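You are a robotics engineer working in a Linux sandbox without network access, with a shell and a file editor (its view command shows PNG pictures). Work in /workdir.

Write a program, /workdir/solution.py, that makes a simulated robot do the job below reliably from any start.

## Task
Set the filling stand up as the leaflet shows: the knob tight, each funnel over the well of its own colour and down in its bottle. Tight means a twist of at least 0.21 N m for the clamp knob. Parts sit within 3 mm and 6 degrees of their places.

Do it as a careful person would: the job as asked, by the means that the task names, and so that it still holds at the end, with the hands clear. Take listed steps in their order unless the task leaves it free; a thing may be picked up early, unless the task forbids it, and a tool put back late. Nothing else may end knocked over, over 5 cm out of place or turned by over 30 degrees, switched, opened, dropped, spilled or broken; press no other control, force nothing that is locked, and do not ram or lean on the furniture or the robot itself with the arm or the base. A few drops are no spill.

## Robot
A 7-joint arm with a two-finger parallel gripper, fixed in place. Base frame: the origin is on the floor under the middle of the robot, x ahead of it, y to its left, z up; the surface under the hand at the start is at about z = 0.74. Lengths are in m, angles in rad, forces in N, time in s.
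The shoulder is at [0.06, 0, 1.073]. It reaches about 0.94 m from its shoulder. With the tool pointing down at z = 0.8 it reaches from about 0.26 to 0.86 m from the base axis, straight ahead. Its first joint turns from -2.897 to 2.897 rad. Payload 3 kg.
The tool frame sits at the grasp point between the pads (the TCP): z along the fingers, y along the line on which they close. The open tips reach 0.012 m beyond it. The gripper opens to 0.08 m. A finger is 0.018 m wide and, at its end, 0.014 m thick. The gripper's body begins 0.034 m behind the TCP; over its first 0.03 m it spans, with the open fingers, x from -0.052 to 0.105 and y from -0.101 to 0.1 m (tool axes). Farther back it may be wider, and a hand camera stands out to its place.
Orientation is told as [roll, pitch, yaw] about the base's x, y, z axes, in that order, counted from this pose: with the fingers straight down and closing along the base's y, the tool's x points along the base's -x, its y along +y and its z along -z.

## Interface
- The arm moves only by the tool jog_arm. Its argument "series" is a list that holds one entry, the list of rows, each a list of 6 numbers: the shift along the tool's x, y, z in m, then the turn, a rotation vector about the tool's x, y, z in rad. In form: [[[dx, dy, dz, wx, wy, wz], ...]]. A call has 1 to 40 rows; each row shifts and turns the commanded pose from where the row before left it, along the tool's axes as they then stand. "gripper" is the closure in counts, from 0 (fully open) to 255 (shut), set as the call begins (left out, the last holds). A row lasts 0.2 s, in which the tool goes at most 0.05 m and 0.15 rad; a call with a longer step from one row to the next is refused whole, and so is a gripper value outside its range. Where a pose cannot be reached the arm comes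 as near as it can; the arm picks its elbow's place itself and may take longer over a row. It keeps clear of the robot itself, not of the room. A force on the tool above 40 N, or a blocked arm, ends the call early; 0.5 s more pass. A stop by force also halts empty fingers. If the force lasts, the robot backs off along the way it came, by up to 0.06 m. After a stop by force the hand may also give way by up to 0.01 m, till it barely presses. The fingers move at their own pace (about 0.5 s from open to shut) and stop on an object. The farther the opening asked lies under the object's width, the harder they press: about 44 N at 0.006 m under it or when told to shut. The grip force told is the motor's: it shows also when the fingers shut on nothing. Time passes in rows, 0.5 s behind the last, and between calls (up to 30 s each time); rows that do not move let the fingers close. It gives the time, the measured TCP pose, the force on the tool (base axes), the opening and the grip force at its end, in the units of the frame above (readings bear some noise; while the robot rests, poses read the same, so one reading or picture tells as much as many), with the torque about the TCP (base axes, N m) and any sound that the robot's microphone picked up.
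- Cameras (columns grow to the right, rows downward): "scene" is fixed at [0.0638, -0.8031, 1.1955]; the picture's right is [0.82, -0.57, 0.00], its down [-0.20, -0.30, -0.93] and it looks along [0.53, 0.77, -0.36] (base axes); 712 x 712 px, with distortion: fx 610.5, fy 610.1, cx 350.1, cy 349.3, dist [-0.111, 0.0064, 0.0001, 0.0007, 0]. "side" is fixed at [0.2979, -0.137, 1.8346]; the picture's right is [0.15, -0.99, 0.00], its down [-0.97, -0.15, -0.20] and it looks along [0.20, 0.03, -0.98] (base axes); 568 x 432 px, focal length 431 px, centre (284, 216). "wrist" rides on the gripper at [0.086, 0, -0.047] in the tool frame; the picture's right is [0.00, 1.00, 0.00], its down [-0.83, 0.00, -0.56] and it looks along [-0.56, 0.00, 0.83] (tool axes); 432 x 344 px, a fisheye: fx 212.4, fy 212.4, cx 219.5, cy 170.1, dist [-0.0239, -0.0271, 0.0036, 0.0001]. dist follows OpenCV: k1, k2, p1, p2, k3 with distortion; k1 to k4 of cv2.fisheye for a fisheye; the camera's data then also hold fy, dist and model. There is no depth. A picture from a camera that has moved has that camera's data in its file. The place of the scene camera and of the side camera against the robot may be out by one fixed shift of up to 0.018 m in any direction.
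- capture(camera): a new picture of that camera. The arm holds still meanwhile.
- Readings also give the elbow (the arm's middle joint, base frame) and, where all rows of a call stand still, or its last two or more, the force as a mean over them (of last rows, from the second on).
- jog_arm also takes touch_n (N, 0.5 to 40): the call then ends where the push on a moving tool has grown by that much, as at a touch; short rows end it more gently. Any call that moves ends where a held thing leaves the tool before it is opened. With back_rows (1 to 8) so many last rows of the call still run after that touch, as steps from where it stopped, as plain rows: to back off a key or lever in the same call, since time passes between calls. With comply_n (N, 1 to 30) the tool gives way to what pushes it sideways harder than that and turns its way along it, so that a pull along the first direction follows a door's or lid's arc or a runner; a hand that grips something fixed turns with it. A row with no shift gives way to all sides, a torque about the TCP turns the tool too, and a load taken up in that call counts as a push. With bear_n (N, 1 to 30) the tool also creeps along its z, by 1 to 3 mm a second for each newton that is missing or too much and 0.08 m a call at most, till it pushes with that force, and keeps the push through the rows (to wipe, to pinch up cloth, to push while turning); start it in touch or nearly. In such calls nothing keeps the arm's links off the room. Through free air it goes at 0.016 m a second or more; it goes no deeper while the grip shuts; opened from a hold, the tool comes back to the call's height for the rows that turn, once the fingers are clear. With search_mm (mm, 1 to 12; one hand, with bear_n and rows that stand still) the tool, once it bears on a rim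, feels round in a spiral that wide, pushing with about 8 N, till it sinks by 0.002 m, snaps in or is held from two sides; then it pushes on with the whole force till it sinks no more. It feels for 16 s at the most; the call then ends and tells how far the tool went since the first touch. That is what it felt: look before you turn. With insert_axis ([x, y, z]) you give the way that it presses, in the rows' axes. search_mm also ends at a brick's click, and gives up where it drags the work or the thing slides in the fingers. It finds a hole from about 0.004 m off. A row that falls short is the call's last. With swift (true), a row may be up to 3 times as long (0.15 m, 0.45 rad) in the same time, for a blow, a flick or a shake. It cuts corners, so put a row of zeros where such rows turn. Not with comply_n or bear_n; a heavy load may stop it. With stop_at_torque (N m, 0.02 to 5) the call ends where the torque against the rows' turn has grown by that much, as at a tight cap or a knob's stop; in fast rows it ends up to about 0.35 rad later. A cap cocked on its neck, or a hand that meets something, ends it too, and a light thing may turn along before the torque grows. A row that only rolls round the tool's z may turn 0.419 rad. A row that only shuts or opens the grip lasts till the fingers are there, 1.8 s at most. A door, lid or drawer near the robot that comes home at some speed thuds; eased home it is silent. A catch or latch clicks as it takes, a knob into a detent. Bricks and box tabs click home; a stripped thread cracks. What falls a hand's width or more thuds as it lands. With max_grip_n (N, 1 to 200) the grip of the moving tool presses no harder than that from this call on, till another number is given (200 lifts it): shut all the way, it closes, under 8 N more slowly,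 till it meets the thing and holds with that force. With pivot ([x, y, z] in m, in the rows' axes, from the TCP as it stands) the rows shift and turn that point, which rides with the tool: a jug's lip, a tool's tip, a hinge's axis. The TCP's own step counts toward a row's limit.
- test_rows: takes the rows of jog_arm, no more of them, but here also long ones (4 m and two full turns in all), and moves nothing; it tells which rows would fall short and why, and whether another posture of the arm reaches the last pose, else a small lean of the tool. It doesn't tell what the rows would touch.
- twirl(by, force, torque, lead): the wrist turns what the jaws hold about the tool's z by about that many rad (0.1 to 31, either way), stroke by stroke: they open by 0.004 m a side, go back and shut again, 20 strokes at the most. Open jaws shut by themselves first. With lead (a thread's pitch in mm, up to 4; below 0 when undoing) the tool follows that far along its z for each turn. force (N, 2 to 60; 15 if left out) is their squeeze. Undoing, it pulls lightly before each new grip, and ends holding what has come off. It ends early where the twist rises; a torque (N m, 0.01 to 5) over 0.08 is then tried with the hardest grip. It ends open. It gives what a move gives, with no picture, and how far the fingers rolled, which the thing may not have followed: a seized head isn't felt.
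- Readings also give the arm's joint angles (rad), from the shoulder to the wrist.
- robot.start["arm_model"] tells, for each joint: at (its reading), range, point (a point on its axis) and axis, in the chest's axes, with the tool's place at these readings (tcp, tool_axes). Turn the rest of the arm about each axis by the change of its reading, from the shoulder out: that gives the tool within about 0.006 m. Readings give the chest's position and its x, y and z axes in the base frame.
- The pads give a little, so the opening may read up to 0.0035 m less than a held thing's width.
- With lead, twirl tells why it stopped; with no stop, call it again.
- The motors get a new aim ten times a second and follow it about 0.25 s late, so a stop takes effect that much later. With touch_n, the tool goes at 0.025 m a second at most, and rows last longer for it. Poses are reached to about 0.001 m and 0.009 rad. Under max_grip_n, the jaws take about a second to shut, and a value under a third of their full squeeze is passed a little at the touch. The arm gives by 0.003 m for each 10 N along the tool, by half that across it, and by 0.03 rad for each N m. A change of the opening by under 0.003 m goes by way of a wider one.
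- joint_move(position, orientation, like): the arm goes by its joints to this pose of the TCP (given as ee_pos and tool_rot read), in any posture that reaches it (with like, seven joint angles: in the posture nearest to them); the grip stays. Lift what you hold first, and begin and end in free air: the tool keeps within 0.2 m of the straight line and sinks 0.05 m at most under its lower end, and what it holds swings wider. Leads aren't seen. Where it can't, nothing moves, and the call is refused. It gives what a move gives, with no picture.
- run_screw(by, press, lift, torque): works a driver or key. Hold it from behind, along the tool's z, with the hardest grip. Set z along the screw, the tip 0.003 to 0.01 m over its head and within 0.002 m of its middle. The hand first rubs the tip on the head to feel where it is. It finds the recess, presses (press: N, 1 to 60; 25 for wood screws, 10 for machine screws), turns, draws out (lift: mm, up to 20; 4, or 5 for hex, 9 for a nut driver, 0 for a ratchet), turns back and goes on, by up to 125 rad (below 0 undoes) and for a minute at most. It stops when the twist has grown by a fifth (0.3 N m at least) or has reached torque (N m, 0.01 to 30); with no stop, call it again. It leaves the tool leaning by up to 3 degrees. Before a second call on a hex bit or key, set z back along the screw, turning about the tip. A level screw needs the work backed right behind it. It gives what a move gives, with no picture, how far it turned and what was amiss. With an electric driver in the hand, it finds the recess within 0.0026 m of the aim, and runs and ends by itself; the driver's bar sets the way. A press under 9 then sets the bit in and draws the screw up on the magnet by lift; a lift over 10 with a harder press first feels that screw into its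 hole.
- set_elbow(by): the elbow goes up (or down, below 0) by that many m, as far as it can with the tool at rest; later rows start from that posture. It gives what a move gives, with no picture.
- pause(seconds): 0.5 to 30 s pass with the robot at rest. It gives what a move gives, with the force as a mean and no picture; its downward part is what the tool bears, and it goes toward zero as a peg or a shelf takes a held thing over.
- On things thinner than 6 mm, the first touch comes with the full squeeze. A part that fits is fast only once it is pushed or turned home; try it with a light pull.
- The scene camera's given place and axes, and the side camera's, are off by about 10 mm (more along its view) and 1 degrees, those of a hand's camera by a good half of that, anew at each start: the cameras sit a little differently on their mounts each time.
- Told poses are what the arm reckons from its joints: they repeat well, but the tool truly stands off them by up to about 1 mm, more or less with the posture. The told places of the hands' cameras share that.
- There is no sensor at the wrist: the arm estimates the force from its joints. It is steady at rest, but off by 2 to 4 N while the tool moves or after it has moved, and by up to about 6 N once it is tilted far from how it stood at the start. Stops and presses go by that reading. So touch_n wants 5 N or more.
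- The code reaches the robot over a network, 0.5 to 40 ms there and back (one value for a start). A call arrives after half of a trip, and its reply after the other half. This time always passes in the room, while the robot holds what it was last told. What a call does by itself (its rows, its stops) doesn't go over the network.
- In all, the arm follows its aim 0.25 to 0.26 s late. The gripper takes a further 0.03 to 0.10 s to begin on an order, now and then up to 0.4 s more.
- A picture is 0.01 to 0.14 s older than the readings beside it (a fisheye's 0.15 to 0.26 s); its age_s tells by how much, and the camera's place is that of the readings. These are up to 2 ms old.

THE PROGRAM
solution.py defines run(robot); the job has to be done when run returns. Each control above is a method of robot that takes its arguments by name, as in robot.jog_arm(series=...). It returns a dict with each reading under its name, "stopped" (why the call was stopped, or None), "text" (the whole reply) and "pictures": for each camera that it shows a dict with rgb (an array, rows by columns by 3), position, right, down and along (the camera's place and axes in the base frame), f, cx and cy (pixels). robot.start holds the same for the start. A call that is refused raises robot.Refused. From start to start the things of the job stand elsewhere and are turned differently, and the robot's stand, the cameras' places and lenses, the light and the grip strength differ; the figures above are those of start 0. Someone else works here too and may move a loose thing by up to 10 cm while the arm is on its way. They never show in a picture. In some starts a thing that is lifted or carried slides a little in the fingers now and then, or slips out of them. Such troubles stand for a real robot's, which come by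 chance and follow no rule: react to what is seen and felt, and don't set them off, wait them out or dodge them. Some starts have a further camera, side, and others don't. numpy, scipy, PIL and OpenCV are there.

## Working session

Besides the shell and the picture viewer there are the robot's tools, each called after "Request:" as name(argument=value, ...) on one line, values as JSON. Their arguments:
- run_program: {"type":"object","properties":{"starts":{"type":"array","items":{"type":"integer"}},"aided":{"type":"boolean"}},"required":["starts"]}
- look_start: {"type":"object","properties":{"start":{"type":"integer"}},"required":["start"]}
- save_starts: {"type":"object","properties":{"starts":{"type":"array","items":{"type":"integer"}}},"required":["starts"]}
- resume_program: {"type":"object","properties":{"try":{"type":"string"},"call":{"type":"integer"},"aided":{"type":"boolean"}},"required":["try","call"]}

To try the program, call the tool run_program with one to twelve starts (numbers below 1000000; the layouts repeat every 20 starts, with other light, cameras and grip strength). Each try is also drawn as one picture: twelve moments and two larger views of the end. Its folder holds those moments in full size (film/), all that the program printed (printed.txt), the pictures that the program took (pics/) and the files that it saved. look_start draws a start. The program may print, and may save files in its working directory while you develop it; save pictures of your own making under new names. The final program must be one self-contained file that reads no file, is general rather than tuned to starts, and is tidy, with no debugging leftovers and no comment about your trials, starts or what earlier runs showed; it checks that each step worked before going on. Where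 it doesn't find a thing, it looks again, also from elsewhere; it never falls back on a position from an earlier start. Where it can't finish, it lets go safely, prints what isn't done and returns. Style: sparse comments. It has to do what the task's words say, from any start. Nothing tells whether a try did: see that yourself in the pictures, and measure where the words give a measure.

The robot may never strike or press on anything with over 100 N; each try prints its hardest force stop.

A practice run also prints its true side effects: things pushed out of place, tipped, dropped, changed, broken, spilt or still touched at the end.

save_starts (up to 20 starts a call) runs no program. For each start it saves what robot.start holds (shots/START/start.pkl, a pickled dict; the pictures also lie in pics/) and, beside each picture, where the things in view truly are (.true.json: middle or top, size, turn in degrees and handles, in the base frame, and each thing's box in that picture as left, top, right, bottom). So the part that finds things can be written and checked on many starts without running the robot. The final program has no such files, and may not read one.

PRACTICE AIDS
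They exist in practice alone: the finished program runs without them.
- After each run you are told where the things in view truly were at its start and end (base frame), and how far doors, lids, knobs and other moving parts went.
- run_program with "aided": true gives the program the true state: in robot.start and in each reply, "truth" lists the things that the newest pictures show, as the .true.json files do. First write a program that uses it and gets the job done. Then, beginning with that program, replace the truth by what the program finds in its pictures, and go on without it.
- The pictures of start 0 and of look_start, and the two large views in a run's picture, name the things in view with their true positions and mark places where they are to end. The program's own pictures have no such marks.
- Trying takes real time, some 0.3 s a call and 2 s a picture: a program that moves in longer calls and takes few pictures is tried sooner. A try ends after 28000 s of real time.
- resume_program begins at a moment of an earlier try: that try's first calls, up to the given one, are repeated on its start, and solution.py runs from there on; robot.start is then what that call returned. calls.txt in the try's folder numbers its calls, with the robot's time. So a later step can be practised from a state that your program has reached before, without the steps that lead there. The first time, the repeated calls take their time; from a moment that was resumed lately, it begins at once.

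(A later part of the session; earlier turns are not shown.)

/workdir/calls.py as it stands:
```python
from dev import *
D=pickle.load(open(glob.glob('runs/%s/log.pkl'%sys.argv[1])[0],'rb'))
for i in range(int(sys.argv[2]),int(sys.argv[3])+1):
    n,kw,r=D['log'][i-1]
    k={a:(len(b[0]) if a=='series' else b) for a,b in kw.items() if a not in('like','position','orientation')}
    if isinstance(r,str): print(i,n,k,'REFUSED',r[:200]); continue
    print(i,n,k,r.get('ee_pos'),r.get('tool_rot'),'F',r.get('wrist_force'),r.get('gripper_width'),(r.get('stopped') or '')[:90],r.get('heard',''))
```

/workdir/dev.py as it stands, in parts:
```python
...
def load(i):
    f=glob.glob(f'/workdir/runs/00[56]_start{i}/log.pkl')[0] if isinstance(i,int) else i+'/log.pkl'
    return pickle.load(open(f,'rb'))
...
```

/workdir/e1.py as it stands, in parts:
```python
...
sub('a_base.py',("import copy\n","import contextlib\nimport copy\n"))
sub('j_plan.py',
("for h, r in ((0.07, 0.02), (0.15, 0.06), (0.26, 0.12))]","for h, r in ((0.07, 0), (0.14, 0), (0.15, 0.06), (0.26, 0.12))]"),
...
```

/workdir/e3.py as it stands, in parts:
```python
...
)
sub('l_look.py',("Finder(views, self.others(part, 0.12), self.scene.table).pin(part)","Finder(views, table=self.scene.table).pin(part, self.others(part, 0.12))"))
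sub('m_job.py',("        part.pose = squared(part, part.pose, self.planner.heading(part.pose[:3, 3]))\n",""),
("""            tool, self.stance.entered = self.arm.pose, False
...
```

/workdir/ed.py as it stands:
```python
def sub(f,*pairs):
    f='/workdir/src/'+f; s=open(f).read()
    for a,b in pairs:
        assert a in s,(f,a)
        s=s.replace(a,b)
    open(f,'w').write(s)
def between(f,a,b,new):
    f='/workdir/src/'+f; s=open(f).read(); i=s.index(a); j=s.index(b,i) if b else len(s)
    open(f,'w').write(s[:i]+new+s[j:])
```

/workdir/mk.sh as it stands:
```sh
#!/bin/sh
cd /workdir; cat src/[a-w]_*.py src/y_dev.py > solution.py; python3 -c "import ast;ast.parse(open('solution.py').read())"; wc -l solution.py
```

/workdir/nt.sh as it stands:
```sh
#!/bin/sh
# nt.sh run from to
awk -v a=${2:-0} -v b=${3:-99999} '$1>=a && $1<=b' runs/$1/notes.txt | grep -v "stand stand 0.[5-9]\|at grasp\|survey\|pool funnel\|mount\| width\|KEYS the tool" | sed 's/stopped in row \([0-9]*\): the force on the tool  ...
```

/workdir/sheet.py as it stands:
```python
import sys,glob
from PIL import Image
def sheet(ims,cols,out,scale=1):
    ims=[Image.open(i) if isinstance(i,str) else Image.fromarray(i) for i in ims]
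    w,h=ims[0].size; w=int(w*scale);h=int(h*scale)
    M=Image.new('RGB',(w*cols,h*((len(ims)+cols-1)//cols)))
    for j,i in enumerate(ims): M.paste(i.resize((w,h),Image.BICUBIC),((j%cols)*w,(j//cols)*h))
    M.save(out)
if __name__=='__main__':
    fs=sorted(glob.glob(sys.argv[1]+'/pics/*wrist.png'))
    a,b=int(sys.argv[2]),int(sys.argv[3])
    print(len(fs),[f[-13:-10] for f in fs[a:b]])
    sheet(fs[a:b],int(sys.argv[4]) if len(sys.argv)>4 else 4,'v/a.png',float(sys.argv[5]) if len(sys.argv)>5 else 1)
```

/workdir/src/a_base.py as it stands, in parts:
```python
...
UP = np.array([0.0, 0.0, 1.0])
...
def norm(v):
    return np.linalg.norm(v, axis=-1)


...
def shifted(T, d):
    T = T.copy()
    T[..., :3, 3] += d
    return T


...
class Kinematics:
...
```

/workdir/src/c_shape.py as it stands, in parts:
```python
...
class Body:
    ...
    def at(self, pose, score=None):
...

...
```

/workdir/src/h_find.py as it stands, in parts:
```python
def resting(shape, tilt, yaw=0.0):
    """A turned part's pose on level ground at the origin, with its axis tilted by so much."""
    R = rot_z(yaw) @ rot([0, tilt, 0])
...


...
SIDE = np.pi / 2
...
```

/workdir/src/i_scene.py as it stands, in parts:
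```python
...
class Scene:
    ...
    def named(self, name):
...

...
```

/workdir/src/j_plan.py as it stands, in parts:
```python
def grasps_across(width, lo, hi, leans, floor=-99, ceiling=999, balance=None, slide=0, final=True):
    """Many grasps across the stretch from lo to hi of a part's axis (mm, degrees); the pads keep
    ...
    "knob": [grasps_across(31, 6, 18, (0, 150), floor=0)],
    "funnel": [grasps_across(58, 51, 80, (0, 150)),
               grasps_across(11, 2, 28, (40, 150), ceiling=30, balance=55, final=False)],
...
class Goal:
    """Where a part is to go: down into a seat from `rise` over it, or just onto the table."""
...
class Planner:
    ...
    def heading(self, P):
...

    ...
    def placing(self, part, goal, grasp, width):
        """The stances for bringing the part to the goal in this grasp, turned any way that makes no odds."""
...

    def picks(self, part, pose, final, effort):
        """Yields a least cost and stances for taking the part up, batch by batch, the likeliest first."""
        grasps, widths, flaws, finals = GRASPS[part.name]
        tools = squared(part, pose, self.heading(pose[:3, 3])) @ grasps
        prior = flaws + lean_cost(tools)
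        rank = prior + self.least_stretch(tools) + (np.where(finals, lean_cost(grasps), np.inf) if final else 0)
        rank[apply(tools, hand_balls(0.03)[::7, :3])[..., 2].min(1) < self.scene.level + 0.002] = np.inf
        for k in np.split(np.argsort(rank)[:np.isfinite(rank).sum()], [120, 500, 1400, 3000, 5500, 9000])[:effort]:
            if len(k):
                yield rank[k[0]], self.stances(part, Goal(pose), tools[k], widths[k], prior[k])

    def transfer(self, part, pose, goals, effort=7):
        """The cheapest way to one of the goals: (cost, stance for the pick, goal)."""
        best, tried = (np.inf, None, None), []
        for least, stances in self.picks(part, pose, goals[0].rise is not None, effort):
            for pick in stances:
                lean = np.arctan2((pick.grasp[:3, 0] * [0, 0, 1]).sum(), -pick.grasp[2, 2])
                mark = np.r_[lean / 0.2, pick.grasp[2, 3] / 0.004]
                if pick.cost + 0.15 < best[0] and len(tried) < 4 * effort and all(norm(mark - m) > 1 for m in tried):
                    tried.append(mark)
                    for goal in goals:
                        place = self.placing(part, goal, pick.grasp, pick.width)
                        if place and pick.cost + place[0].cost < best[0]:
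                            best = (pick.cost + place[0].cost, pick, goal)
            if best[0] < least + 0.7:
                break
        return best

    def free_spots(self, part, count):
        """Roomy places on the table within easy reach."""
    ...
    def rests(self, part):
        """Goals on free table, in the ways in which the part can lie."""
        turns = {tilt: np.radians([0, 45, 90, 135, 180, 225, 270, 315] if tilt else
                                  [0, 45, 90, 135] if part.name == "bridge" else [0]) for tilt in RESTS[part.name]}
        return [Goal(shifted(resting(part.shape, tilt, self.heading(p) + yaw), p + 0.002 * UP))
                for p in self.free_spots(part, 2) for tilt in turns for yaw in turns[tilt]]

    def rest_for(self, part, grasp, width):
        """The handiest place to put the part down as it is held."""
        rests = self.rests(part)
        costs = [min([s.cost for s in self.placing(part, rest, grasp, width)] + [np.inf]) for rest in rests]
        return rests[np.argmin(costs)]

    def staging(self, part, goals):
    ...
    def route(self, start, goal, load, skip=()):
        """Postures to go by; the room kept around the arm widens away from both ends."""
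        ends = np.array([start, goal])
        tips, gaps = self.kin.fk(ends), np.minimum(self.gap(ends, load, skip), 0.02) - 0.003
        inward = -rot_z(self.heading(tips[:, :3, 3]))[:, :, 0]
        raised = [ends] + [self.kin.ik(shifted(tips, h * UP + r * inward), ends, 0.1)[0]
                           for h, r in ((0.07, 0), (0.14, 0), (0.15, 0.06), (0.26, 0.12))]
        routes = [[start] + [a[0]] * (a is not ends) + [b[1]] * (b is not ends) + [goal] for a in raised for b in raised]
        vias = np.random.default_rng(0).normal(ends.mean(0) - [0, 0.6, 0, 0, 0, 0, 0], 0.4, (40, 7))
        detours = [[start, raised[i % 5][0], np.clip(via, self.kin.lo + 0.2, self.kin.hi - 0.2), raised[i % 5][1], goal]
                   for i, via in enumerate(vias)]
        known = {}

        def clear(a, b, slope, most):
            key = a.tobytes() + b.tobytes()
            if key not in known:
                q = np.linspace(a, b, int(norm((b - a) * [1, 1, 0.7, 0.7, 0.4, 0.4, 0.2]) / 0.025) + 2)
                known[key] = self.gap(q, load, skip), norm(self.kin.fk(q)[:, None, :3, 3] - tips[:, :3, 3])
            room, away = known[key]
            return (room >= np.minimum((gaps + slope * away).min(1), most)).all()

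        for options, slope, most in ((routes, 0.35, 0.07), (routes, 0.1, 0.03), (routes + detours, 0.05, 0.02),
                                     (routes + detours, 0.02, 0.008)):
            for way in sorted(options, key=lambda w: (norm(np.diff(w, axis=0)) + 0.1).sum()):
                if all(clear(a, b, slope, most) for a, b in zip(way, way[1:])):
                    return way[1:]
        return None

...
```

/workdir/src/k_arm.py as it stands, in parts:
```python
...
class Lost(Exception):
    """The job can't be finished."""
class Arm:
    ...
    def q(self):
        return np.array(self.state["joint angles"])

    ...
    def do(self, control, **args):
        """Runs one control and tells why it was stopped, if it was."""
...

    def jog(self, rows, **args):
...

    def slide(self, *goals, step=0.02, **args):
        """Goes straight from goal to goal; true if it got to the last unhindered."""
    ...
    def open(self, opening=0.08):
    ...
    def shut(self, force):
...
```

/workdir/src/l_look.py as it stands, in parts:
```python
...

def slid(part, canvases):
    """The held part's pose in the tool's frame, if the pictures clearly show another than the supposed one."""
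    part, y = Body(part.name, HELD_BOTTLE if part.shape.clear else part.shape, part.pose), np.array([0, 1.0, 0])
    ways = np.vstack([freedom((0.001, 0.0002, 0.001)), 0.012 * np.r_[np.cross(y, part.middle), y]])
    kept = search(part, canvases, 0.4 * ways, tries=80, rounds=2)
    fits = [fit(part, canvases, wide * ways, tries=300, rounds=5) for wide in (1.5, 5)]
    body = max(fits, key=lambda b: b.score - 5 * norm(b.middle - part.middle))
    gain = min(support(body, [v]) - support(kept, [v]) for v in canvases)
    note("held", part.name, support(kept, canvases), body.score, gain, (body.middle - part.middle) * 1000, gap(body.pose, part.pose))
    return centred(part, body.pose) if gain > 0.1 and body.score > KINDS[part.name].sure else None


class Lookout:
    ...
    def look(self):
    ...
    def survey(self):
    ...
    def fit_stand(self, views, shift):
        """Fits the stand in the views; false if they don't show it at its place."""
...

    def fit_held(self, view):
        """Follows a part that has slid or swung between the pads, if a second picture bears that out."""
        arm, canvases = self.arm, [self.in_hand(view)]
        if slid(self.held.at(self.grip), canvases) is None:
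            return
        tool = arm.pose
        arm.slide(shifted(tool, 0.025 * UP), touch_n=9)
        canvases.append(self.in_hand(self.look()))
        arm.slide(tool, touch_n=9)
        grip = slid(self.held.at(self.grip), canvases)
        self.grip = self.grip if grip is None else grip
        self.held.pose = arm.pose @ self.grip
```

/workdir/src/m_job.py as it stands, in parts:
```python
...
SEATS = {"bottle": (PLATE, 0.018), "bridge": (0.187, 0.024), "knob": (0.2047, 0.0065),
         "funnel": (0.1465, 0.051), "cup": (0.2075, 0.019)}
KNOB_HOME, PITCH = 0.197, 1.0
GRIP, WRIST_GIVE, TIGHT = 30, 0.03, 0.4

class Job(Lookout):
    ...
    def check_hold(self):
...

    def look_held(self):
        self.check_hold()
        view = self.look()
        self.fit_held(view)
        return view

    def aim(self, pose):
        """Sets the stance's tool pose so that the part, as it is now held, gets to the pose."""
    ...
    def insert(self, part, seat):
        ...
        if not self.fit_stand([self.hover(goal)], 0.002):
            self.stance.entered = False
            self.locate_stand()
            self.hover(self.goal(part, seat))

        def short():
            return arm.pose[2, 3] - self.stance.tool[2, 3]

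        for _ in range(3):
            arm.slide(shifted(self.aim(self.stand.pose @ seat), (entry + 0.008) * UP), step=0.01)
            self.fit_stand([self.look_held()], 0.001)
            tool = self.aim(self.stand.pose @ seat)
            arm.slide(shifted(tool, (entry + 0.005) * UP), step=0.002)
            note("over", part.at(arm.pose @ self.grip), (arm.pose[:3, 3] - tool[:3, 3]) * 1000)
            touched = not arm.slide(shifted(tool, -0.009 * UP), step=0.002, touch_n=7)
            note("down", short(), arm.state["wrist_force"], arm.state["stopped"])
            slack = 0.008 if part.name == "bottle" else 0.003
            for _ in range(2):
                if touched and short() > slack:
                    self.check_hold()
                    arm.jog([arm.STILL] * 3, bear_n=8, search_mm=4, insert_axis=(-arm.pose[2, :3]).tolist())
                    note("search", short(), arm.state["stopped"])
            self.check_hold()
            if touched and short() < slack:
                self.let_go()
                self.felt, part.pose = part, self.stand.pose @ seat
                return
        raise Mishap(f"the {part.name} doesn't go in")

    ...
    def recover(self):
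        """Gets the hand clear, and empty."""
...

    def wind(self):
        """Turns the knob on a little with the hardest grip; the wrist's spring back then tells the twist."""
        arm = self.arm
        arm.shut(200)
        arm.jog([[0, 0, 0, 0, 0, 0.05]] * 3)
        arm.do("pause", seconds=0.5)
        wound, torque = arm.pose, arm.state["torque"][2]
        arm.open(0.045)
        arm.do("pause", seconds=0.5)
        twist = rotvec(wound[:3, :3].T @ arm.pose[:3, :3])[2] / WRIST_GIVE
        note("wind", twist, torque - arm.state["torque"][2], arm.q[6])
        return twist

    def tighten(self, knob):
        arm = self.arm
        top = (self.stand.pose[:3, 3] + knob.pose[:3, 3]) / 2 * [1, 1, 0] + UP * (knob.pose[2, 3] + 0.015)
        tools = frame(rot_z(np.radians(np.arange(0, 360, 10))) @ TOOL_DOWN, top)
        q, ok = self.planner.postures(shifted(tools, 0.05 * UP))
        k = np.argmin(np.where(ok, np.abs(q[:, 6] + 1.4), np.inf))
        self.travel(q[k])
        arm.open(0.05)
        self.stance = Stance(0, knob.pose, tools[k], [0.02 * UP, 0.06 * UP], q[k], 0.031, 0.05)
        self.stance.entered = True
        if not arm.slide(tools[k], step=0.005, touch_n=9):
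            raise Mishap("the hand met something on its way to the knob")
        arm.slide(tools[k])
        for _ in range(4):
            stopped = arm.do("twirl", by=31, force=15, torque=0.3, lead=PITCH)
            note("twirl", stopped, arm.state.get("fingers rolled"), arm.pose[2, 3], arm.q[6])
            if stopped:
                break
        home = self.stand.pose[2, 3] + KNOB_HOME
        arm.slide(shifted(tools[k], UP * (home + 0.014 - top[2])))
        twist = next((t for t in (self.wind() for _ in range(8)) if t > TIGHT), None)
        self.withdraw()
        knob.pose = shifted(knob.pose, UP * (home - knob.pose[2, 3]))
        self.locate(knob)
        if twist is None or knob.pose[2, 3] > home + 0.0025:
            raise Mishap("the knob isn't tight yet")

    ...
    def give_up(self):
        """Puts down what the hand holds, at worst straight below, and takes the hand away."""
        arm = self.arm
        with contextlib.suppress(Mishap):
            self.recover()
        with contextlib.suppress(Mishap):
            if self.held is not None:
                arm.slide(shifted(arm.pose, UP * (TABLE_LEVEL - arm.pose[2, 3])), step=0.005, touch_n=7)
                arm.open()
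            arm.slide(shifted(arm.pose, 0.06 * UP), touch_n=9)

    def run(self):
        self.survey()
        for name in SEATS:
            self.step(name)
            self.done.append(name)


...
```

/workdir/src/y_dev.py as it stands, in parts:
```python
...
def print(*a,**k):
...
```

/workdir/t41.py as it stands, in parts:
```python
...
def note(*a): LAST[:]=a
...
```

```bash
cd /workdir && export OMP_NUM_THREADS=1 OPENBLAS_NUM_THREADS=1 && python3 - <<'E'
from dev import *
for f in sorted(glob.glob('runs/01[456]*/log.pkl')):
    D=pickle.load(open(f,'rb')); L=D['log']
    for i,(n,kw,r) in enumerate(L):
        if isinstance(r,str):
            print(f,i,n,np.round(kw['position'],3),np.round(kw['orientation'],2),np.round(kw['like'],2),r)
            p=[l for l in L[:i] if isinstance(l[2],dict) and 'ee_pos' in l[2]][-1][2]; print('   from',p['ee_pos'],p['tool_rot'],p['joint angles'])
    Q=np.array([l[1]['like'] for l in L if l[0]=='joint_move' and isinstance(l[2],dict)]); P=np.array([l[1]['position'] for l in L if l[0]=='joint_move' and isinstance(l[2],dict)])
    print(f,len(Q),Q.min(0),Q.max(0),norm(P[:,:2]).min())
print(Kinematics(D['start']).lo,Kinematics(D['start']).hi)
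E
```

```text
runs/014_start5/log.pkl 136 [-1.0541 -0.6501 -0.8431  1.1324 -0.4771  0.4216 -3.1406] [1.0277 0.8048 0.8694 2.7997 0.5712 1.5831 1.9704] 0.41267302693517766
runs/014_start6/log.pkl 90 [-1.8469 -0.7664 -0.5635  1.1325 -0.4494  0.2162 -3.1472] [0.371  0.6255 0.9632 2.9369 0.8171 1.5835 1.7527] 0.3095089619016307
runs/015_start0/log.pkl 128 [-2.2877 -0.587  -0.1124  0.832  -0.4263  0.3659 -3.5207] [0.8696 1.0858 1.269  2.9109 0.3107 1.6522 1.9561] 0.3794619746403512
runs/015_start5/log.pkl 122 [-2.4515 -0.5271 -0.1202  0.8314 -0.4776  0.1086 -3.141 ] [0.7058 0.8084 1.2687 2.7374 0.3645 1.6529 1.956 ] 0.414942954790483
runs/015_start6/log.pkl 122 [-2.5473 -0.3885 -0.1541  0.8365 -0.3901  0.2906 -3.1472] [0.6111 0.8046 1.2695 2.8142 0.5462 1.6503 1.9565] 0.4190090119140506
runs/015_start9/log.pkl 119 [-0.7526 -0.1937 -0.5201  0.5118 -1.0518 -0.0813 -3.1364] [1.0698 1.1549 0.6705 2.6269 1.9071 1.9166 1.8452] 0.5115874279211275
runs/016_start0/log.pkl 351 joint_move [ 0.341 -0.191  1.149] [-0.35 -0.    1.02] [-0.68 -0.94  0.06  2.76  0.09  0.98 -1.69] it found no way there; nothing moved
   from [0.425, -0.2331, 1.0366] [-0.361, -0.08, 1.049] [-0.536, -0.45, -0.047, 2.747, 0.161, 0.492, -1.744]
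runs/016_start0/log.pkl 120 [-0.8902 -0.7419 -0.1165  0.9941 -0.4275  0.0057 -3.5207] [0.6298 1.0837 0.3579 2.8937 1.6289 1.5823 1.7234] 0.38541771002545805
runs/016_start5/log.pkl 163 [-1.0541 -0.557  -0.1571  0.8332 -0.4896  0.1617 -3.1416] [0.5406 1.0837 0.114  2.771  0.5113 1.912  1.7287] 0.41471873031654943
runs/016_start6/log.pkl 182 [-1.149  -0.5182 -0.5485  1.1325 -0.4021 -0.21   -3.1472] [0.371  0.8351 0.509  2.9369 0.7536 1.6206 1.9769] 0.4190595231285878
runs/016_start9/log.pkl 194 [-0.7843 -0.1937 -0.6751  0.8813 -0.3483 -0.0805 -3.1364] [1.0698 1.0554 0.7663 2.6267 1.967  1.7507 1.8776] 0.5115874279211275
[-2.8623 -1.7279 -2.8623  0.1047 -2.8623 -0.576  -3.6477] [2.8623 1.7279 2.8623 3.0369 2.8623 3.1241 2.0769]
```

```bash
cd /workdir && export OMP_NUM_THREADS=1 OPENBLAS_NUM_THREADS=1 && python3 - <<'E'
from ed import *
sub('l_look.py',
('def slid(part, canvases):','def slid(part, canvases, proof):'),
('''if the pictures clearly show another than the supposed one."""''','''if each picture favours another than the supposed one by `proof`."""'''),
('if gain > 0.1 and body.score','if gain > proof + 0.03 * part.shape.clear and body.score'),
('def fit_held(self, view):','def fit_held(self, view, proof):'),
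('slid(self.held.at(self.grip), canvases) is None','slid(self.held.at(self.grip), canvases, proof) is None'),
('grip = slid(self.held.at(self.grip), canvases)','grip = slid(self.held.at(self.grip), canvases, proof)'),
)
sub('m_job.py',
('"funnel": (0.1465, 0.051), "cup": (0.2075, 0.019)}','"funnel": (0.143, 0.0545), "cup": (0.2052, 0.021)}'),
('GRIP, WRIST_GIVE, TIGHT = 30, 0.03, 0.4','GRIP, TIGHT = 30, 0.3'),
('''    def look_held(self):
        self.check_hold()
        view = self.look()
        self.fit_held(view)''','''    def look_held(self, proof=0.05):
        self.check_hold()
        view = self.look()
        self.fit_held(view, proof)'''),
('''        for _ in range(3):
            arm.slide(shifted(self.aim(self.stand.pose @ seat), (entry + 0.008) * UP), step=0.01)
            self.fit_stand([self.look_held()], 0.001)''','''        for proof, width in ((0.05, 4), (-0.03, 5), (0.02, 8)):
            arm.slide(shifted(self.aim(self.stand.pose @ seat), (entry + 0.012) * UP), step=0.005, touch_n=9)
            self.fit_stand([self.look_held(proof)], 0.001)'''),
('arm.slide(shifted(tool, (entry + 0.005) * UP), step=0.002)','arm.slide(shifted(tool, (entry + 0.006) * UP), step=0.002, touch_n=9)'),
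('''                if touched and short() > slack:
''','''                if touched and slack < short() < (0.015 if part.name == "funnel" else entry + 0.006):
'''),
('search_mm=4,','search_mm=width,'),
('twist = next((t for t in (self.wind() for _ in range(8)) if t > TIGHT), None)','tight = self.wind()'),
('if twist is None or knob','if not tight or knob'),
('''        self.survey()
        for name''','''        for _ in range(3):
            with contextlib.suppress(Mishap):
                self.survey()
                break
        if self.stand is None:
            raise Lost("the stand wasn't found")
        for name'''),
)
between('m_job.py','    def wind(self):','    def tighten','''    def twist(self):
        readings = []
        for _ in range(6):
            self.arm.do("pause", seconds=0.5)
            readings.append(self.arm.state["torque"][2])
        return np.mean(readings)

    def wind(self):
        """Turns the knob on, little by little; true once the twist shows that it is tight."""
        arm = self.arm
        arm.open(0.05)
        idle = self.twist()
        arm.shut(34)
        tight = False
        for _ in range(25):
            arm.jog([[0, 0, 0, 0, 0, 0.08]])
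            note("wind", arm.state["torque"][2] - idle, arm.opening, arm.q[6])
            tight = arm.state["torque"][2] - idle > 0.8 * TIGHT and self.twist() - idle > TIGHT
            if tight:
                arm.jog([[0, 0, 0, 0, 0, 0.08]] * 2)
                note("wound", self.twist() - idle, arm.opening)
                break
        arm.open(0.05)
        return tight

''')
sub('j_plan.py',
('grasps_across(58, 51, 80, (0, 150))','grasps_across(58, 54, 80, (0, 150))'),
('''key=lambda w: (norm(np.diff(w, axis=0)) + 0.1).sum()):''','''key=lambda w: (norm(np.diff(w, axis=0)) + 0.1).sum() + 2 * sum(q[1] < -0.7 for q in w)):'''),
('''        return [Goal(shifted(resting(part.shape, tilt, self.heading(p) + yaw), p + 0.002 * UP))
                for p in self.free_spots(part, 2) for tilt in turns for yaw in turns[tilt]]
''','''        rests = [Goal(shifted(resting(part.shape, tilt, self.heading(p) + yaw), p + 0.002 * UP))
                 for p in self.free_spots(part, 2) for tilt in turns for yaw in turns[tilt]]
        for board in self.scene.named("tube board") if part.name == "funnel" else ():
            for holder in board.shape.parts[1:]:
                pose = shifted(board.pose @ holder.pose, 0.01 * UP)
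                if all(norm(f.pose[:2, 3] - pose[:2, 3]) > 0.05 for f in self.scene.named("funnel")):
                    rests.append(Goal(pose, 0.09, [board]))
        return rests
'''),
('''"""Goals on free table, in the ways in which the part can lie."""''','''"""Goals on free table, in the ways in which the part can lie, and in empty holders."""'''),
('''        rests = self.rests(part)
        costs = [min([s.cost for s in self.placing(part, rest, grasp, width)] + [np.inf]) for rest in rests]
        return rests[np.argmin(costs)]
''','''        tilt = np.arccos(np.clip(part.pose[2, 2], -1, 1))
        makeshifts = [Goal(shifted(resting(part.shape, tilt, self.heading(p) + yaw), p + 0.002 * UP))
                      for p in self.free_spots(part, 3) for yaw in (0, SIDE, np.pi, -SIDE)]
        for rests in (self.rests(part), makeshifts):
            costs = [min([s.cost for s in self.placing(part, rest, grasp, width)] + [np.inf]) for rest in rests]
            if min(costs + [np.inf]) < np.inf:
                return rests[np.argmin(costs)]
        raise Lost(f"there is no place for the {part.name}")
'''),
('def picks(self, part, pose, final, effort):','def picks(self, part, pose, final, effort):'),
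('self.picks(part, pose, goals[0].rise is not None, effort)','self.picks(part, pose, True, effort)'),
)
sub('m_job.py',('''        with contextlib.suppress(Mishap):
            self.recover()''','''        with contextlib.suppress(Mishap, Lost):
            self.recover()'''))
E
./mk.sh; cat fake.py | head -70; grep -n "Picture\|def \|^import" fake.py | head
```

```text
2036 solution.py
"""kinematic smoke test: feeds survey pictures of the dataset nearest to the pose"""
import sys,os; sys.path.insert(0,'/workdir')
os.makedirs('/workdir/v/rp',exist_ok=True); os.chdir('/workdir/v/rp')
exec(open('/workdir/solution.py').read())
import glob
D=pickle.load(open(glob.glob('/workdir/runs/00[56]_start%s/log.pkl'%sys.argv[1])[0],'rb'))
class R:
    class Refused(Exception): pass
    replay=1; start=D['start']
    def __init__(s): s.kin=Kinematics(s.start); s.q=np.array(s.start['joint angles']); s.w=0.08; s.n=0
    def rep(s):
        T=s.kin.fk(s.q); return {'t':0,'ee_pos':T[:3,3].tolist(),'tool_rot':Rotation.from_matrix(T[:3,:3]@TOOL_DOWN).as_euler('xyz').tolist(),'joint angles':s.q.tolist(),'gripper_width':s.w,'stopped':None,'wrist_force':[0,0,0],'torque':[0,0,0]}
    def jog_arm(s,series,gripper=None,**k):
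        T=s.kin.fk(s.q)
        for r in series[0]:
            T=T@frame(rot(r[3:]),r[:3]); s.q=s.kin.ik(T[None],s.q)[0][0]
        if gripper is not None: s.w=0.08*(1-gripper/255) if gripper<255 else J.want-0.001
        return dict(s.rep(),stopped='touch' if k.get('touch_n') in (6,7) else None)
    def joint_move(s,position,orientation,like): s.q=np.array(like); return s.rep()
    def pause(s,seconds): return s.rep()
    def twirl(s,**k): return dict(s.rep(),stopped='x')
    def capture(s,camera):
        L=[l for l in D['log'] if l['cam']=='wrist']; s.n+=1
        l=L[(s.n-1)%13] if s.n<=14 else min(L,key=lambda l:norm(np.array(l['pic']['position'])-s.kin.fk(s.q)[:3,3])+0.05*np.random.rand())
        return dict(s.rep(),pictures={'wrist':l['pic']},truth=l['truth'])

class J: want=0.03
_pick=Job.pick
def pick(self,part,stance,views): J.want=stance.width; return _pick(self,part,stance,views)
Job.pick=pick
def confirm(s,p,v,f=Lookout.confirm):
    T=p.pose; f(s,p,v); p.pose=T; return True
Lookout.confirm=confirm; Job.sits=lambda s,p,seat:norm((s.stand.pose@seat)[:3,3]-p.pose[:3,3])<0.02; TIGHT=-1
Lookout.fit_stand=(lambda f:lambda s,*a:f(s,*a) or True)(Lookout.fit_stand)
run(R())
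2:import sys,os; sys.path.insert(0,'/workdir')
5:import glob
10:    def __init__(s): s.kin=Kinematics(s.start); s.q=np.array(s.start['joint angles']); s.w=0.08; s.n=0
11:    def rep(s):
13:    def jog_arm(s,series,gripper=None,**k):
19:    def joint_move(s,position,orientation,like): s.q=np.array(like); return s.rep()
20:    def pause(s,seconds): return s.rep()
21:    def twirl(s,**k): return dict(s.rep(),stopped='x')
22:    def capture(s,camera):
29:def pick(self,part,stance,views): J.want=stance.width; return _pick(self,part,stance,views)
```

Request:
run_program(starts=[20,21,27,29], aided=true)

```text
start 20: the program ran to its end; ended at 985 s after 571 calls; force stops 0; side effects: none; picture: runs/018_start20/film.png
truly, at the start (base frame, m): filling stand middle [0.453, -0.059, 0.845], turned -82.0 degrees; funnel bridge middle [0.56, 0.225, 0.765], turned -58.0 degrees; open bottle middle [0.691, 0.324, 0.825], turned 180.0 degrees; filling funnel middle [0.487, -0.265, 0.78], turned -7.0 degrees; strainer cup middle [0.686, -0.211, 0.764], turned -169.0 degrees; open bottle middle [0.599, -0.011, 0.817], turned -26.0 degrees; filling funnel middle [0.425, -0.385, 0.78], turned -104.0 degrees; strainer cup middle [0.675, -0.351, 0.764], turned 74.0 degrees; clamp knob middle [0.833, -0.348, 0.749], turned 130.0 degrees
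truly, at the end (base frame, m): filling stand middle [0.453, -0.059, 0.845], turned -82.0 degrees; funnel bridge middle [0.453, -0.058, 0.932], turned -80.0 degrees; open bottle middle [0.464, -0.127, 0.83], turned 106.0 degrees; filling funnel middle [0.443, 0.008, 0.923], turned 42.0 degrees; strainer cup middle [0.444, 0.008, 0.961], turned -158.0 degrees; open bottle middle [0.444, 0.01, 0.83], turned -5.0 degrees; filling funnel middle [0.464, -0.125, 0.923], turned 99.0 degrees; strainer cup middle [0.463, -0.126, 0.961], turned 87.0 degrees; clamp knob middle [0.453, -0.059, 0.946], turned -9.0 degrees
cpu 75 calls 571 t 985

start 21: the program ran to its end; ended at 1059 s after 587 calls; force stops 0; side effects: none; picture: runs/018_start21/film.png
truly, at the start (base frame, m): filling stand middle [0.705, -0.074, 0.845], turned -98.0 degrees; funnel bridge middle [0.566, 0.21, 0.765], turned -98.0 degrees; open bottle middle [0.854, 0.289, 0.764], turned 84.0 degrees; filling funnel middle [0.82, -0.391, 0.762], turned 71.0 degrees; strainer cup middle [0.488, -0.15, 0.756], turned 66.0 degrees; open bottle middle [0.57, -0.001, 0.817], turned 150.0 degrees; filling funnel middle [0.466, -0.313, 0.78], turned 58.0 degrees; strainer cup middle [0.562, -0.384, 0.764], turned 83.0 degrees; clamp knob middle [0.614, -0.504, 0.749], turned 83.0 degrees; parts board middle [0.64, 0.199, 0.751], turned -98.0 degrees
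truly, at the end (base frame, m): filling stand middle [0.704, -0.074, 0.845], turned -98.0 degrees; funnel bridge middle [0.705, -0.074, 0.932], turned -98.0 degrees; open bottle middle [0.695, -0.141, 0.83], turned -127.0 degrees; filling funnel middle [0.715, -0.007, 0.923], turned -43.0 degrees; strainer cup middle [0.714, -0.007, 0.961], turned 75.0 degrees; open bottle middle [0.713, -0.006, 0.83], turned 149.0 degrees; filling funnel middle [0.695, -0.142, 0.923], turned -125.0 degrees; strainer cup middle [0.696, -0.141, 0.961], turned 111.0 degrees; clamp knob middle [0.704, -0.074, 0.946], turned 80.0 degrees; leaflet middle [0.917, -0.057, 0.873], turned -92.0 degrees; parts board middle [0.659, -0.354, 0.772], turned -86.0 degrees
cpu 102 calls 587 t 1059

start 27: the program ran to its end; ended at 1177 s after 694 calls; force stops 0; side effects: none; picture: runs/018_start27/film.png
truly, at the start (base frame, m): filling stand middle [0.429, 0.297, 0.845], turned 41.0 degrees; funnel bridge middle [0.327, 0.568, 0.765], turned -45.0 degrees; open bottle middle [0.296, 0.811, 0.764], turned -142.0 degrees; filling funnel middle [0.652, 0.105, 0.78], turned -159.0 degrees; strainer cup middle [0.734, 0.423, 0.756], turned -41.0 degrees; open bottle middle [0.356, 0.431, 0.817], turned -32.0 degrees; filling funnel middle [0.605, 0.233, 0.788], turned 2.0 degrees; strainer cup middle [0.563, 0.487, 0.756], turned -1.0 degrees; clamp knob middle [0.706, 0.277, 0.757], turned -75.0 degrees; parts board middle [0.762, 0.239, 0.772], turned -45.0 degrees
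truly, at the end (base frame, m): filling stand middle [0.429, 0.297, 0.845], turned 40.0 degrees; funnel bridge middle [0.429, 0.296, 0.932], turned -140.0 degrees; open bottle middle [0.48, 0.34, 0.83], turned -104.0 degrees; filling funnel middle [0.377, 0.254, 0.923], turned -130.0 degrees; strainer cup middle [0.377, 0.254, 0.961], turned 7.0 degrees; open bottle middle [0.377, 0.252, 0.83], turned -24.0 degrees; filling funnel middle [0.482, 0.341, 0.923], turned 21.0 degrees; strainer cup middle [0.481, 0.34, 0.961], turned 10.0 degrees; clamp knob middle [0.429, 0.297, 0.946], turned -106.0 degrees
Trying again: a move was stopped: the held thing left the tool; the commanded pose is now the measured one
Trying again: the knob isn't tight yet
cpu 97 calls 694 t 1177

start 29: the program ran to its end; ended at 1125 s after 644 calls; force stops 0; side effects: none; picture: runs/018_start29/film.png
truly, at the start (base frame, m): filling stand middle [0.657, 0.227, 0.845], turned -81.0 degrees; funnel bridge middle [0.562, 0.57, 0.765], turned -94.0 degrees; open bottle middle [0.685, 0.361, 0.774], turned -9.0 degrees; filling funnel middle [0.666, -0.072, 0.788], turned 89.0 degrees; strainer cup middle [0.819, -0.166, 0.756], turned 102.0 degrees; open bottle middle [0.509, 0.343, 0.817], turned -131.0 degrees; filling funnel middle [0.825, -0.044, 0.78], turned -142.0 degrees; strainer cup middle [0.593, -0.103, 0.764], turned -88.0 degrees; clamp knob middle [0.522, 0.245, 0.749], turned -146.0 degrees
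truly, at the end (base frame, m): filling stand middle [0.657, 0.227, 0.845], turned -81.0 degrees; funnel bridge middle [0.657, 0.227, 0.932], turned -80.0 degrees; open bottle middle [0.668, 0.161, 0.83], turned 158.0 degrees; filling funnel middle [0.646, 0.295, 0.923], turned 166.0 degrees; strainer cup middle [0.668, 0.16, 0.961], turned 127.0 degrees; open bottle middle [0.645, 0.294, 0.83], turned -144.0 degrees; filling funnel middle [0.668, 0.159, 0.923], turned -97.0 degrees; strainer cup middle [0.646, 0.295, 0.961], turned -50.0 degrees; clamp knob middle [0.657, 0.227, 0.946], turned 168.0 degrees; leaflet middle [0.904, 0.239, 0.873], turned -91.0 degrees; parts board middle [0.658, -0.02, 0.772], turned -90.0 degrees
cpu 107 calls 644 t 1125
```

```bash
cd /workdir && cp -r src bak/src_v4 && ./nt.sh 018_start27 | grep -v "^[0-9]* wind\|approach\|over" | cut -c1-140
```

```text
68 confirm bottle 0.41 [0.8 0.2 -0.3] t89.2/90; (4.0mm 1.1deg)
68 plan 1.72 None 17.98 [-1.7 0.31 60.99]
82 held bottle 0.4663 0.5323 0.06599 [-0.33 0.02 1.57] (1.0mm 1.5deg)
86 held bottle 0.3404 0.3839 0.04349 [-0.1 0.06 1.34] (1.6mm 2.1deg)
88 put down bottle 0.41 [-9.6 -0.4 -101.9] t89.7/91; touch 19
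101 confirm bottle 0.49 [0.1 -1.0 0.7] t89.5/90; (5.2mm 0.4deg)
101 plan 0.9671 0.063 44.5 [0.0 0.0 145.0]
115 held bottle 0.5902 0.6033 0.01309 [-0.24 -0.18 0.73] (1.7mm 0.7deg)
121 PRINT Trying again: a move was stopped: the held thing left the tool; the commanded pose is now the measured one
132 confirm bottle 0.28 [-1.3 -0.2 1.2] t0.0/0; (14.3mm 0.0deg)
132 sits bottle [-1.57 1.1 2.24] 2.259e-06
143 confirm bottle 0.34 [-0.6 -0.4 0.1] t0.0/0; (3.2mm 0.5deg)
143 plan 0.03019 0.063 0 [0.0 0.0 141.5]
157 held bottle 0.4128 0.5215 0.1087 [1.07 -0.55 0.04] (0.6mm 0.7deg)
161 held bottle 0.4205 0.5244 0.09069 [1.11 -0.55 0.2] (0.6mm 0.8deg)
166 held bottle 0.3224 0.4599 0.1375 [-1.66 -0.68 3.7] (4.0mm 0.3deg)
170 held bottle 0.3247 0.4507 0.1018 [-1.94 -0.75 3.74] (4.0mm 0.5deg)
173 held bottle 0.3084 0.4469 0.1385 [0.21 -0.66 -3.82] (4.1mm 0.7deg)
177 held bottle 0.362 0.4506 0.07867 [0.36 -0.64 -0.14] (0.7mm 0.3deg)
179 down -0.002133 [1.8 -0.7 1.4] touch 17
192 confirm bottle 0.26 [0.2 -1.4 1.7] t0.0/0; (2.9mm 0.0deg)
192 sits bottle [-0.82 -0.1 2.7] 3.078e-06
204 confirm bridge 0.84 [0.6 -0.8 -0.4] t0.0/0 y-0.0; (0.3mm 0.1deg)
204 plan 2.181e-08 0.069 1.207e-06 [0.0 0.0 5.0]
217 held bridge 0.7988 0.8451 0.04629 [-0.63 -0.51 0.01] (0.8mm 0.2deg)
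221 held bridge 0.7321 0.7754 0.04327 [-0.64 -0.49 -0.03] (0.8mm 0.2deg)
224 held bridge 0.7545 0.8072 0.05276 [-0.65 -0.5 -0.03] (0.8mm 0.2deg)
228 held bridge 0.7609 0.811 0.04533 [-0.65 -0.5 -0.03] (0.8mm 0.2deg)
230 down 3.664e-05 [1.1 -0.7 0.9] touch 18
243 confirm bridge 0.72 [0.4 -0.8 -0.4] t0.0/0 y-0.5; (0.8mm 0.2deg)
243 sits bridge [-0.15 -0.46 -0.26] 3.722e-06
255 confirm knob 0.67 [0.0 -0.4 -0.5] t0.0/0; (1.5mm 2.3deg)
255 plan 0.1285 0.0515 2.881 [1.98 -0.0 17.68]
268 held knob 0.671 0.6726 0.00163 [1.19 -0.09 -1.09] (1.7mm 0.5deg)
272 held knob 0.3708 0.3799 0.009028 [0.48 -0.39 -0.88] (1.1mm 0.4deg)
275 held knob 0.5176 0.5237 0.006035 [0.2 -0.37 -0.74] (0.8mm 0.2deg)
277 down -0.0008749 [2.1 -1.6 0.4] touch 9
289 confirm knob 0.75 [-0.1 -0.5 -0.3] t0.0/0; (1.1mm 0.0deg)
289 sits knob [-0.15 0.05 -0.92] 4.005e-06
295 twirl None 18.85 0.9559 1.731
296 twirl None 15.71 0.9531 1.742
297 twirl the twist at the wrist rose to the torque asked for 3.211 0.9528 -1.014
446 confirm knob 0.60 [0.1 -0.7 -0.8] t0.0/0; (0.8mm 0.0deg)
446 PRINT Trying again: the knob isn't tight yet
456 confirm knob 0.66 [0.1 -0.6 -0.9] t0.0/0; (0.1mm 0.0deg)
456 sits knob [0.02 0.03 -8.45] 4.183e-06
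461 twirl the twist at the wrist rose to the torque asked for 0.017 0.9508 -1.401
484 wound 0.405 0.0307
496 confirm knob 0.63 [0.2 -1.1 -0.9] t0.0/0; (0.9mm 0.0deg)
509 confirm funnel 0.84 [0.5 -0.7 -0.2] t0.0/0; (1.1mm 0.1deg)
509 plan 0.009448 0.0995 0 [0.0 0.0 67.0]
522 held funnel 0.8015 0.8115 0.009935 [-0.85 -0.21 0.43] (0.7mm 0.5deg)
527 held funnel 0.75 0.7608 0.01085 [-1.07 -0.23 0.53] (1.0mm 0.4deg)
530 held funnel 0.7426 0.7675 0.0249 [-0.98 -0.33 0.48] (0.9mm 0.4deg)
532 down -0.0001319 [2.5 -1.5 -1.8] touch 32
545 confirm funnel 0.78 [0.5 -0.9 -0.4] t0.0/0; (0.6mm 0.0deg)
545 sits funnel [0.83 0.52 -0.29] 4.095e-06
558 confirm funnel 0.83 [-0.2 -0.9 -0.0] t0.0/0; (1.1mm 0.3deg)
558 plan 0.07341 0.0995 0 [0.0 0.0 74.2]
572 held funnel 0.8114 0.8148 0.003411 [-0.66 -0.21 0.85] (0.9mm 0.5deg)
576 held funnel 0.7614 0.7761 0.01477 [-0.94 -0.08 0.9] (1.1mm 0.4deg)
579 held funnel 0.7572 0.7708 0.01355 [-0.73 -0.17 0.87] (1.0mm 0.5deg)
581 down 0.0005739 [0.9 -1.5 -1.6] touch 34
593 confirm funnel 0.77 [0.3 -0.9 -0.4] t0.0/0; (0.4mm 0.0deg)
593 sits funnel [0.53 0.06 -0.32] 3.818e-06
607 confirm cup 0.81 [1.0 -0.8 0.1] t0.0/0; (1.6mm 2.6deg)
607 plan 0.5126 0.066 16.5 [-1.18 -0.08 35.7]
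620 held cup 0.5924 0.6086 0.01622 [-1.0 -0.05 0.81] (1.2mm 0.3deg)
624 held cup 0.09094 0.5739 0.4829 [0.29 -0.69 4.76] (4.9mm 0.8deg)
628 held cup 0.1028 0.5922 0.4708 [0.57 -0.65 4.58] (4.7mm 0.7deg)
631 held cup 0.5744 0.5855 0.01106 [-0.71 -0.19 0.68] (1.0mm 0.0deg)
633 down -0.0006077 [2.2 -0.8 0.0] touch 17
646 confirm cup 0.79 [0.3 -0.2 0.1] t0.0/0; (1.0mm 0.0deg)
646 sits cup [0.17 -0.16 -0.65] 3.195e-06
657 confirm cup 0.83 [0.1 -0.7 0.2] t0.0/0; (2.6mm 1.6deg)
657 plan 0.9492 0.066 15 [0.0 0.0 35.8]
671 held cup 0.7141 0.7229 0.008817 [-1.14 -0.16 0.54] (1.1mm 0.5deg)
677 held cup 0.5554 0.5812 0.02578 [-0.72 -0.45 0.09] (0.8mm 0.3deg)
680 held cup 0.5789 0.598 0.01911 [-0.58 -0.42 0.09] (0.6mm 0.5deg)
682 down -0.0005594 [1.8 -1.6 -0.5] touch 18
694 confirm cup 0.75 [-0.1 -1.0 -0.3] t0.0/0; (0.7mm 0.0deg)
694 sits cup [0.46 0.77 -0.63] 3.52e-06
694 PRINT cpu 97 calls 694 t 1177
```

View /workdir/runs/018_start27/film.png

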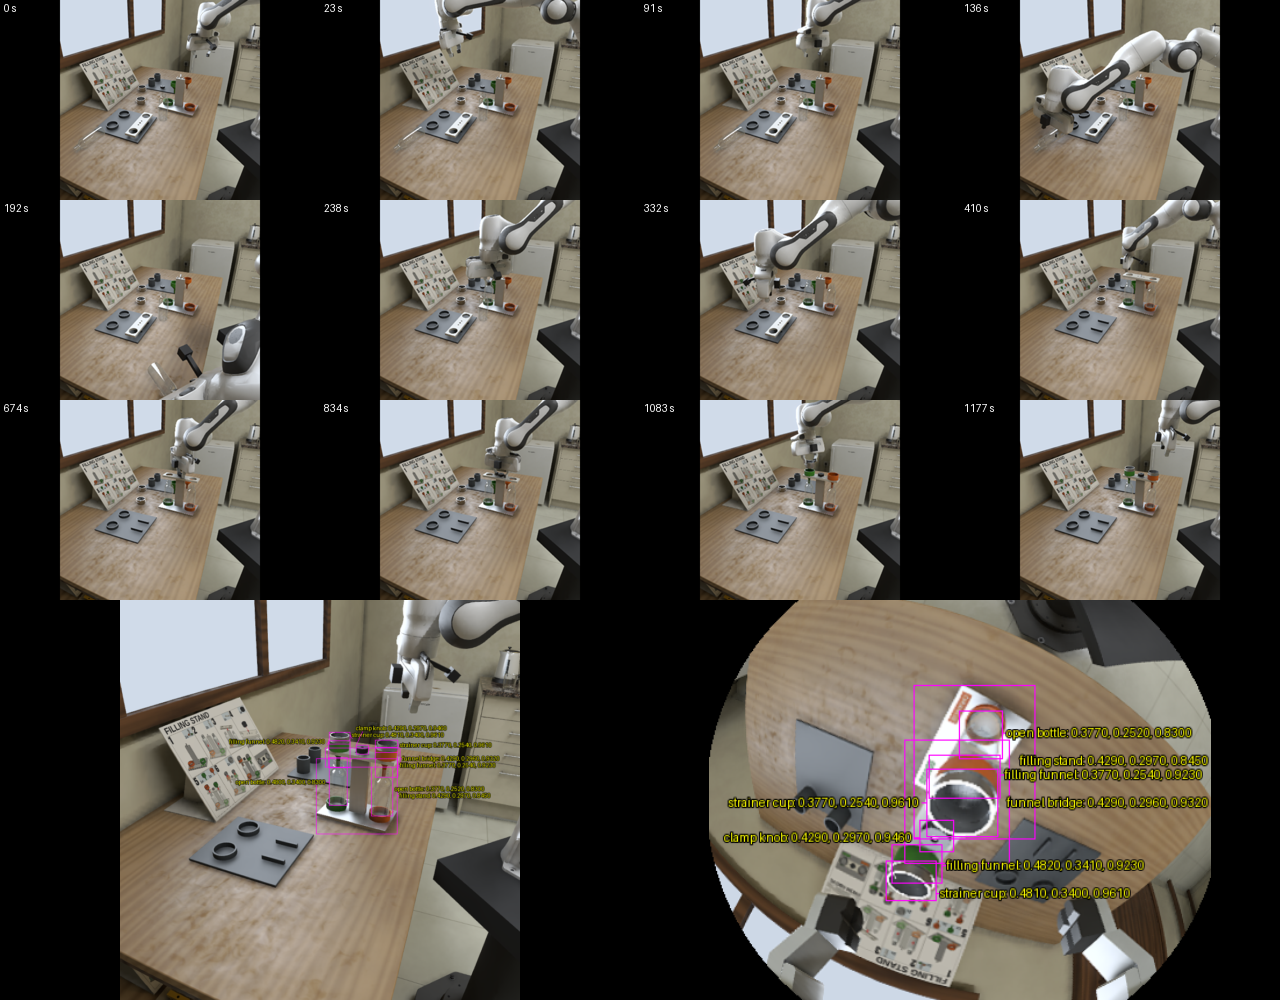

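```bash
cd /workdir && for s in 20 21 27 29; do echo start $s; grep "twirl\|wind\|wound" runs/018_start$s/notes.txt | awk '{ if ($2=="wind") printf "%.2f/%.1f ", $3, $4*1000; else print "\n" $0 }' | cut -c1-400; done; python3 calls.py 018_start27 112 124
```

```text
start 20

306 twirl None 19.55 0.9534 2.075

307 twirl None 15.71 0.9502 2.07

308 twirl the twist at the wrist rose to the torque asked for 2.601 0.9504 1.082
0.02/30.6 -0.07/30.1 -0.20/29.2 0.57/29.2 0.39/29.2 0.57/29.2 
348 wound 0.3817 0.0292
start 21

290 twirl None 19.2 0.9553 2.026

291 twirl None 15.71 0.9533 2.049

292 twirl the twist at the wrist rose to the torque asked for 2.601 0.953 1.325
0.37/31.5 0.23/31.1 0.07/30.6 0.07/30.1 0.20/29.3 0.35/29.3 0.43/29.3 0.56/29.5 
340 wound 0.1583 0.0308
start 27

295 twirl None 18.85 0.9559 1.731

296 twirl None 15.71 0.9531 1.742

297 twirl the twist at the wrist rose to the torque asked for 3.211 0.9528 -1.014
0.28/31.2 0.01/30.9 0.12/30.4 -0.12/29.6 0.33/29.3 0.52/29.1 0.41/29.1 0.62/29.1 0.59/29.1 0.48/29.9 0.41/30.4 0.45/30.7 0.47/31.0 0.42/31.2 0.04/31.0 0.15/30.9 0.14/30.6 -0.07/29.8 0.42/29.1 0.71/29.6 0.43/30.2 0.51/30.7 0.56/31.0 0.27/31.2 -0.10/31.2 
461 twirl the twist at the wrist rose to the torque asked for 0.017 0.9508 -1.401
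0.82/29.4 
484 wound 0.405 0.0307
start 29

398 twirl None 19.37 0.9559 2.072

399 twirl None 15.71 0.952 2.073

400 twirl the twist at the wrist rose to the torque asked for 2.356 0.9513 0.951
0.01/29.4 0.21/29.4 0.40/29.4 0.66/29.4 
432 wound 0.1117 0.03
112 jog_arm {'series': 5, 'touch_n': 12} [-0.0875, 0.5876, 0.7847] [0.002, 0.778, -3.018] F [0.9, -2.3, -0.4] 0.0243  
113 jog_arm {'series': 18, 'touch_n': 20} [-0.1171, 0.5831, 0.8607] [-0.004, 0.77, -3.014] F [2.5, -5.4, -0.4] 0.0243  
114 pause {'seconds': 0.5} [-0.1169, 0.5833, 0.8606] [-0.005, 0.77, -3.014] F [2.6, -5.6, -0.2] 0.0243  
115 capture {'camera': 'wrist'} None None F None None  
116 joint_move {} [-0.1176, 0.583, 0.8605] [-0.005, 0.77, -3.014] F [1.7, -4.8, 0.0] 0.0243  
117 joint_move {} [0.0087, 0.6012, 1.0563] [0.007, 0.576, 3.044] F [0.8, -4.9, -1.5] 0.0243  
118 joint_move {} [0.1232, 0.5259, 1.2442] [-0.028, 0.436, 2.887] F [2.2, -3.2, -1.0] 0.0243  
119 joint_move {} [0.3259, 0.4768, 1.09] [0.41, -0.115, 3.098] F [1.4, -2.6, -0.8] 0.0243  
120 joint_move {} [0.4807, 0.3407, 0.9606] [0.0, -0.785, -2.984] F [2.2, 0.9, -2.3] 0.0166  
121 joint_move {} [0.4806, 0.3408, 0.9607] [-0.002, -0.785, -2.983] F [1.9, 1.2, -2.8] 0.0 the held thing left the tool; the commanded pose is now the measured one 
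122 joint_move {} [0.5229, 0.3492, 0.9639] [0.001, -0.002, -2.983] F [1.7, -0.8, -2.2] 0.0  
123 pause {'seconds': 0.5} [0.5229, 0.3492, 0.9638] [0.001, -0.002, -2.983] F [1.9, -1.0, -2.5] 0.0  
124 capture {'camera': 'wrist'} None None F None None  
```

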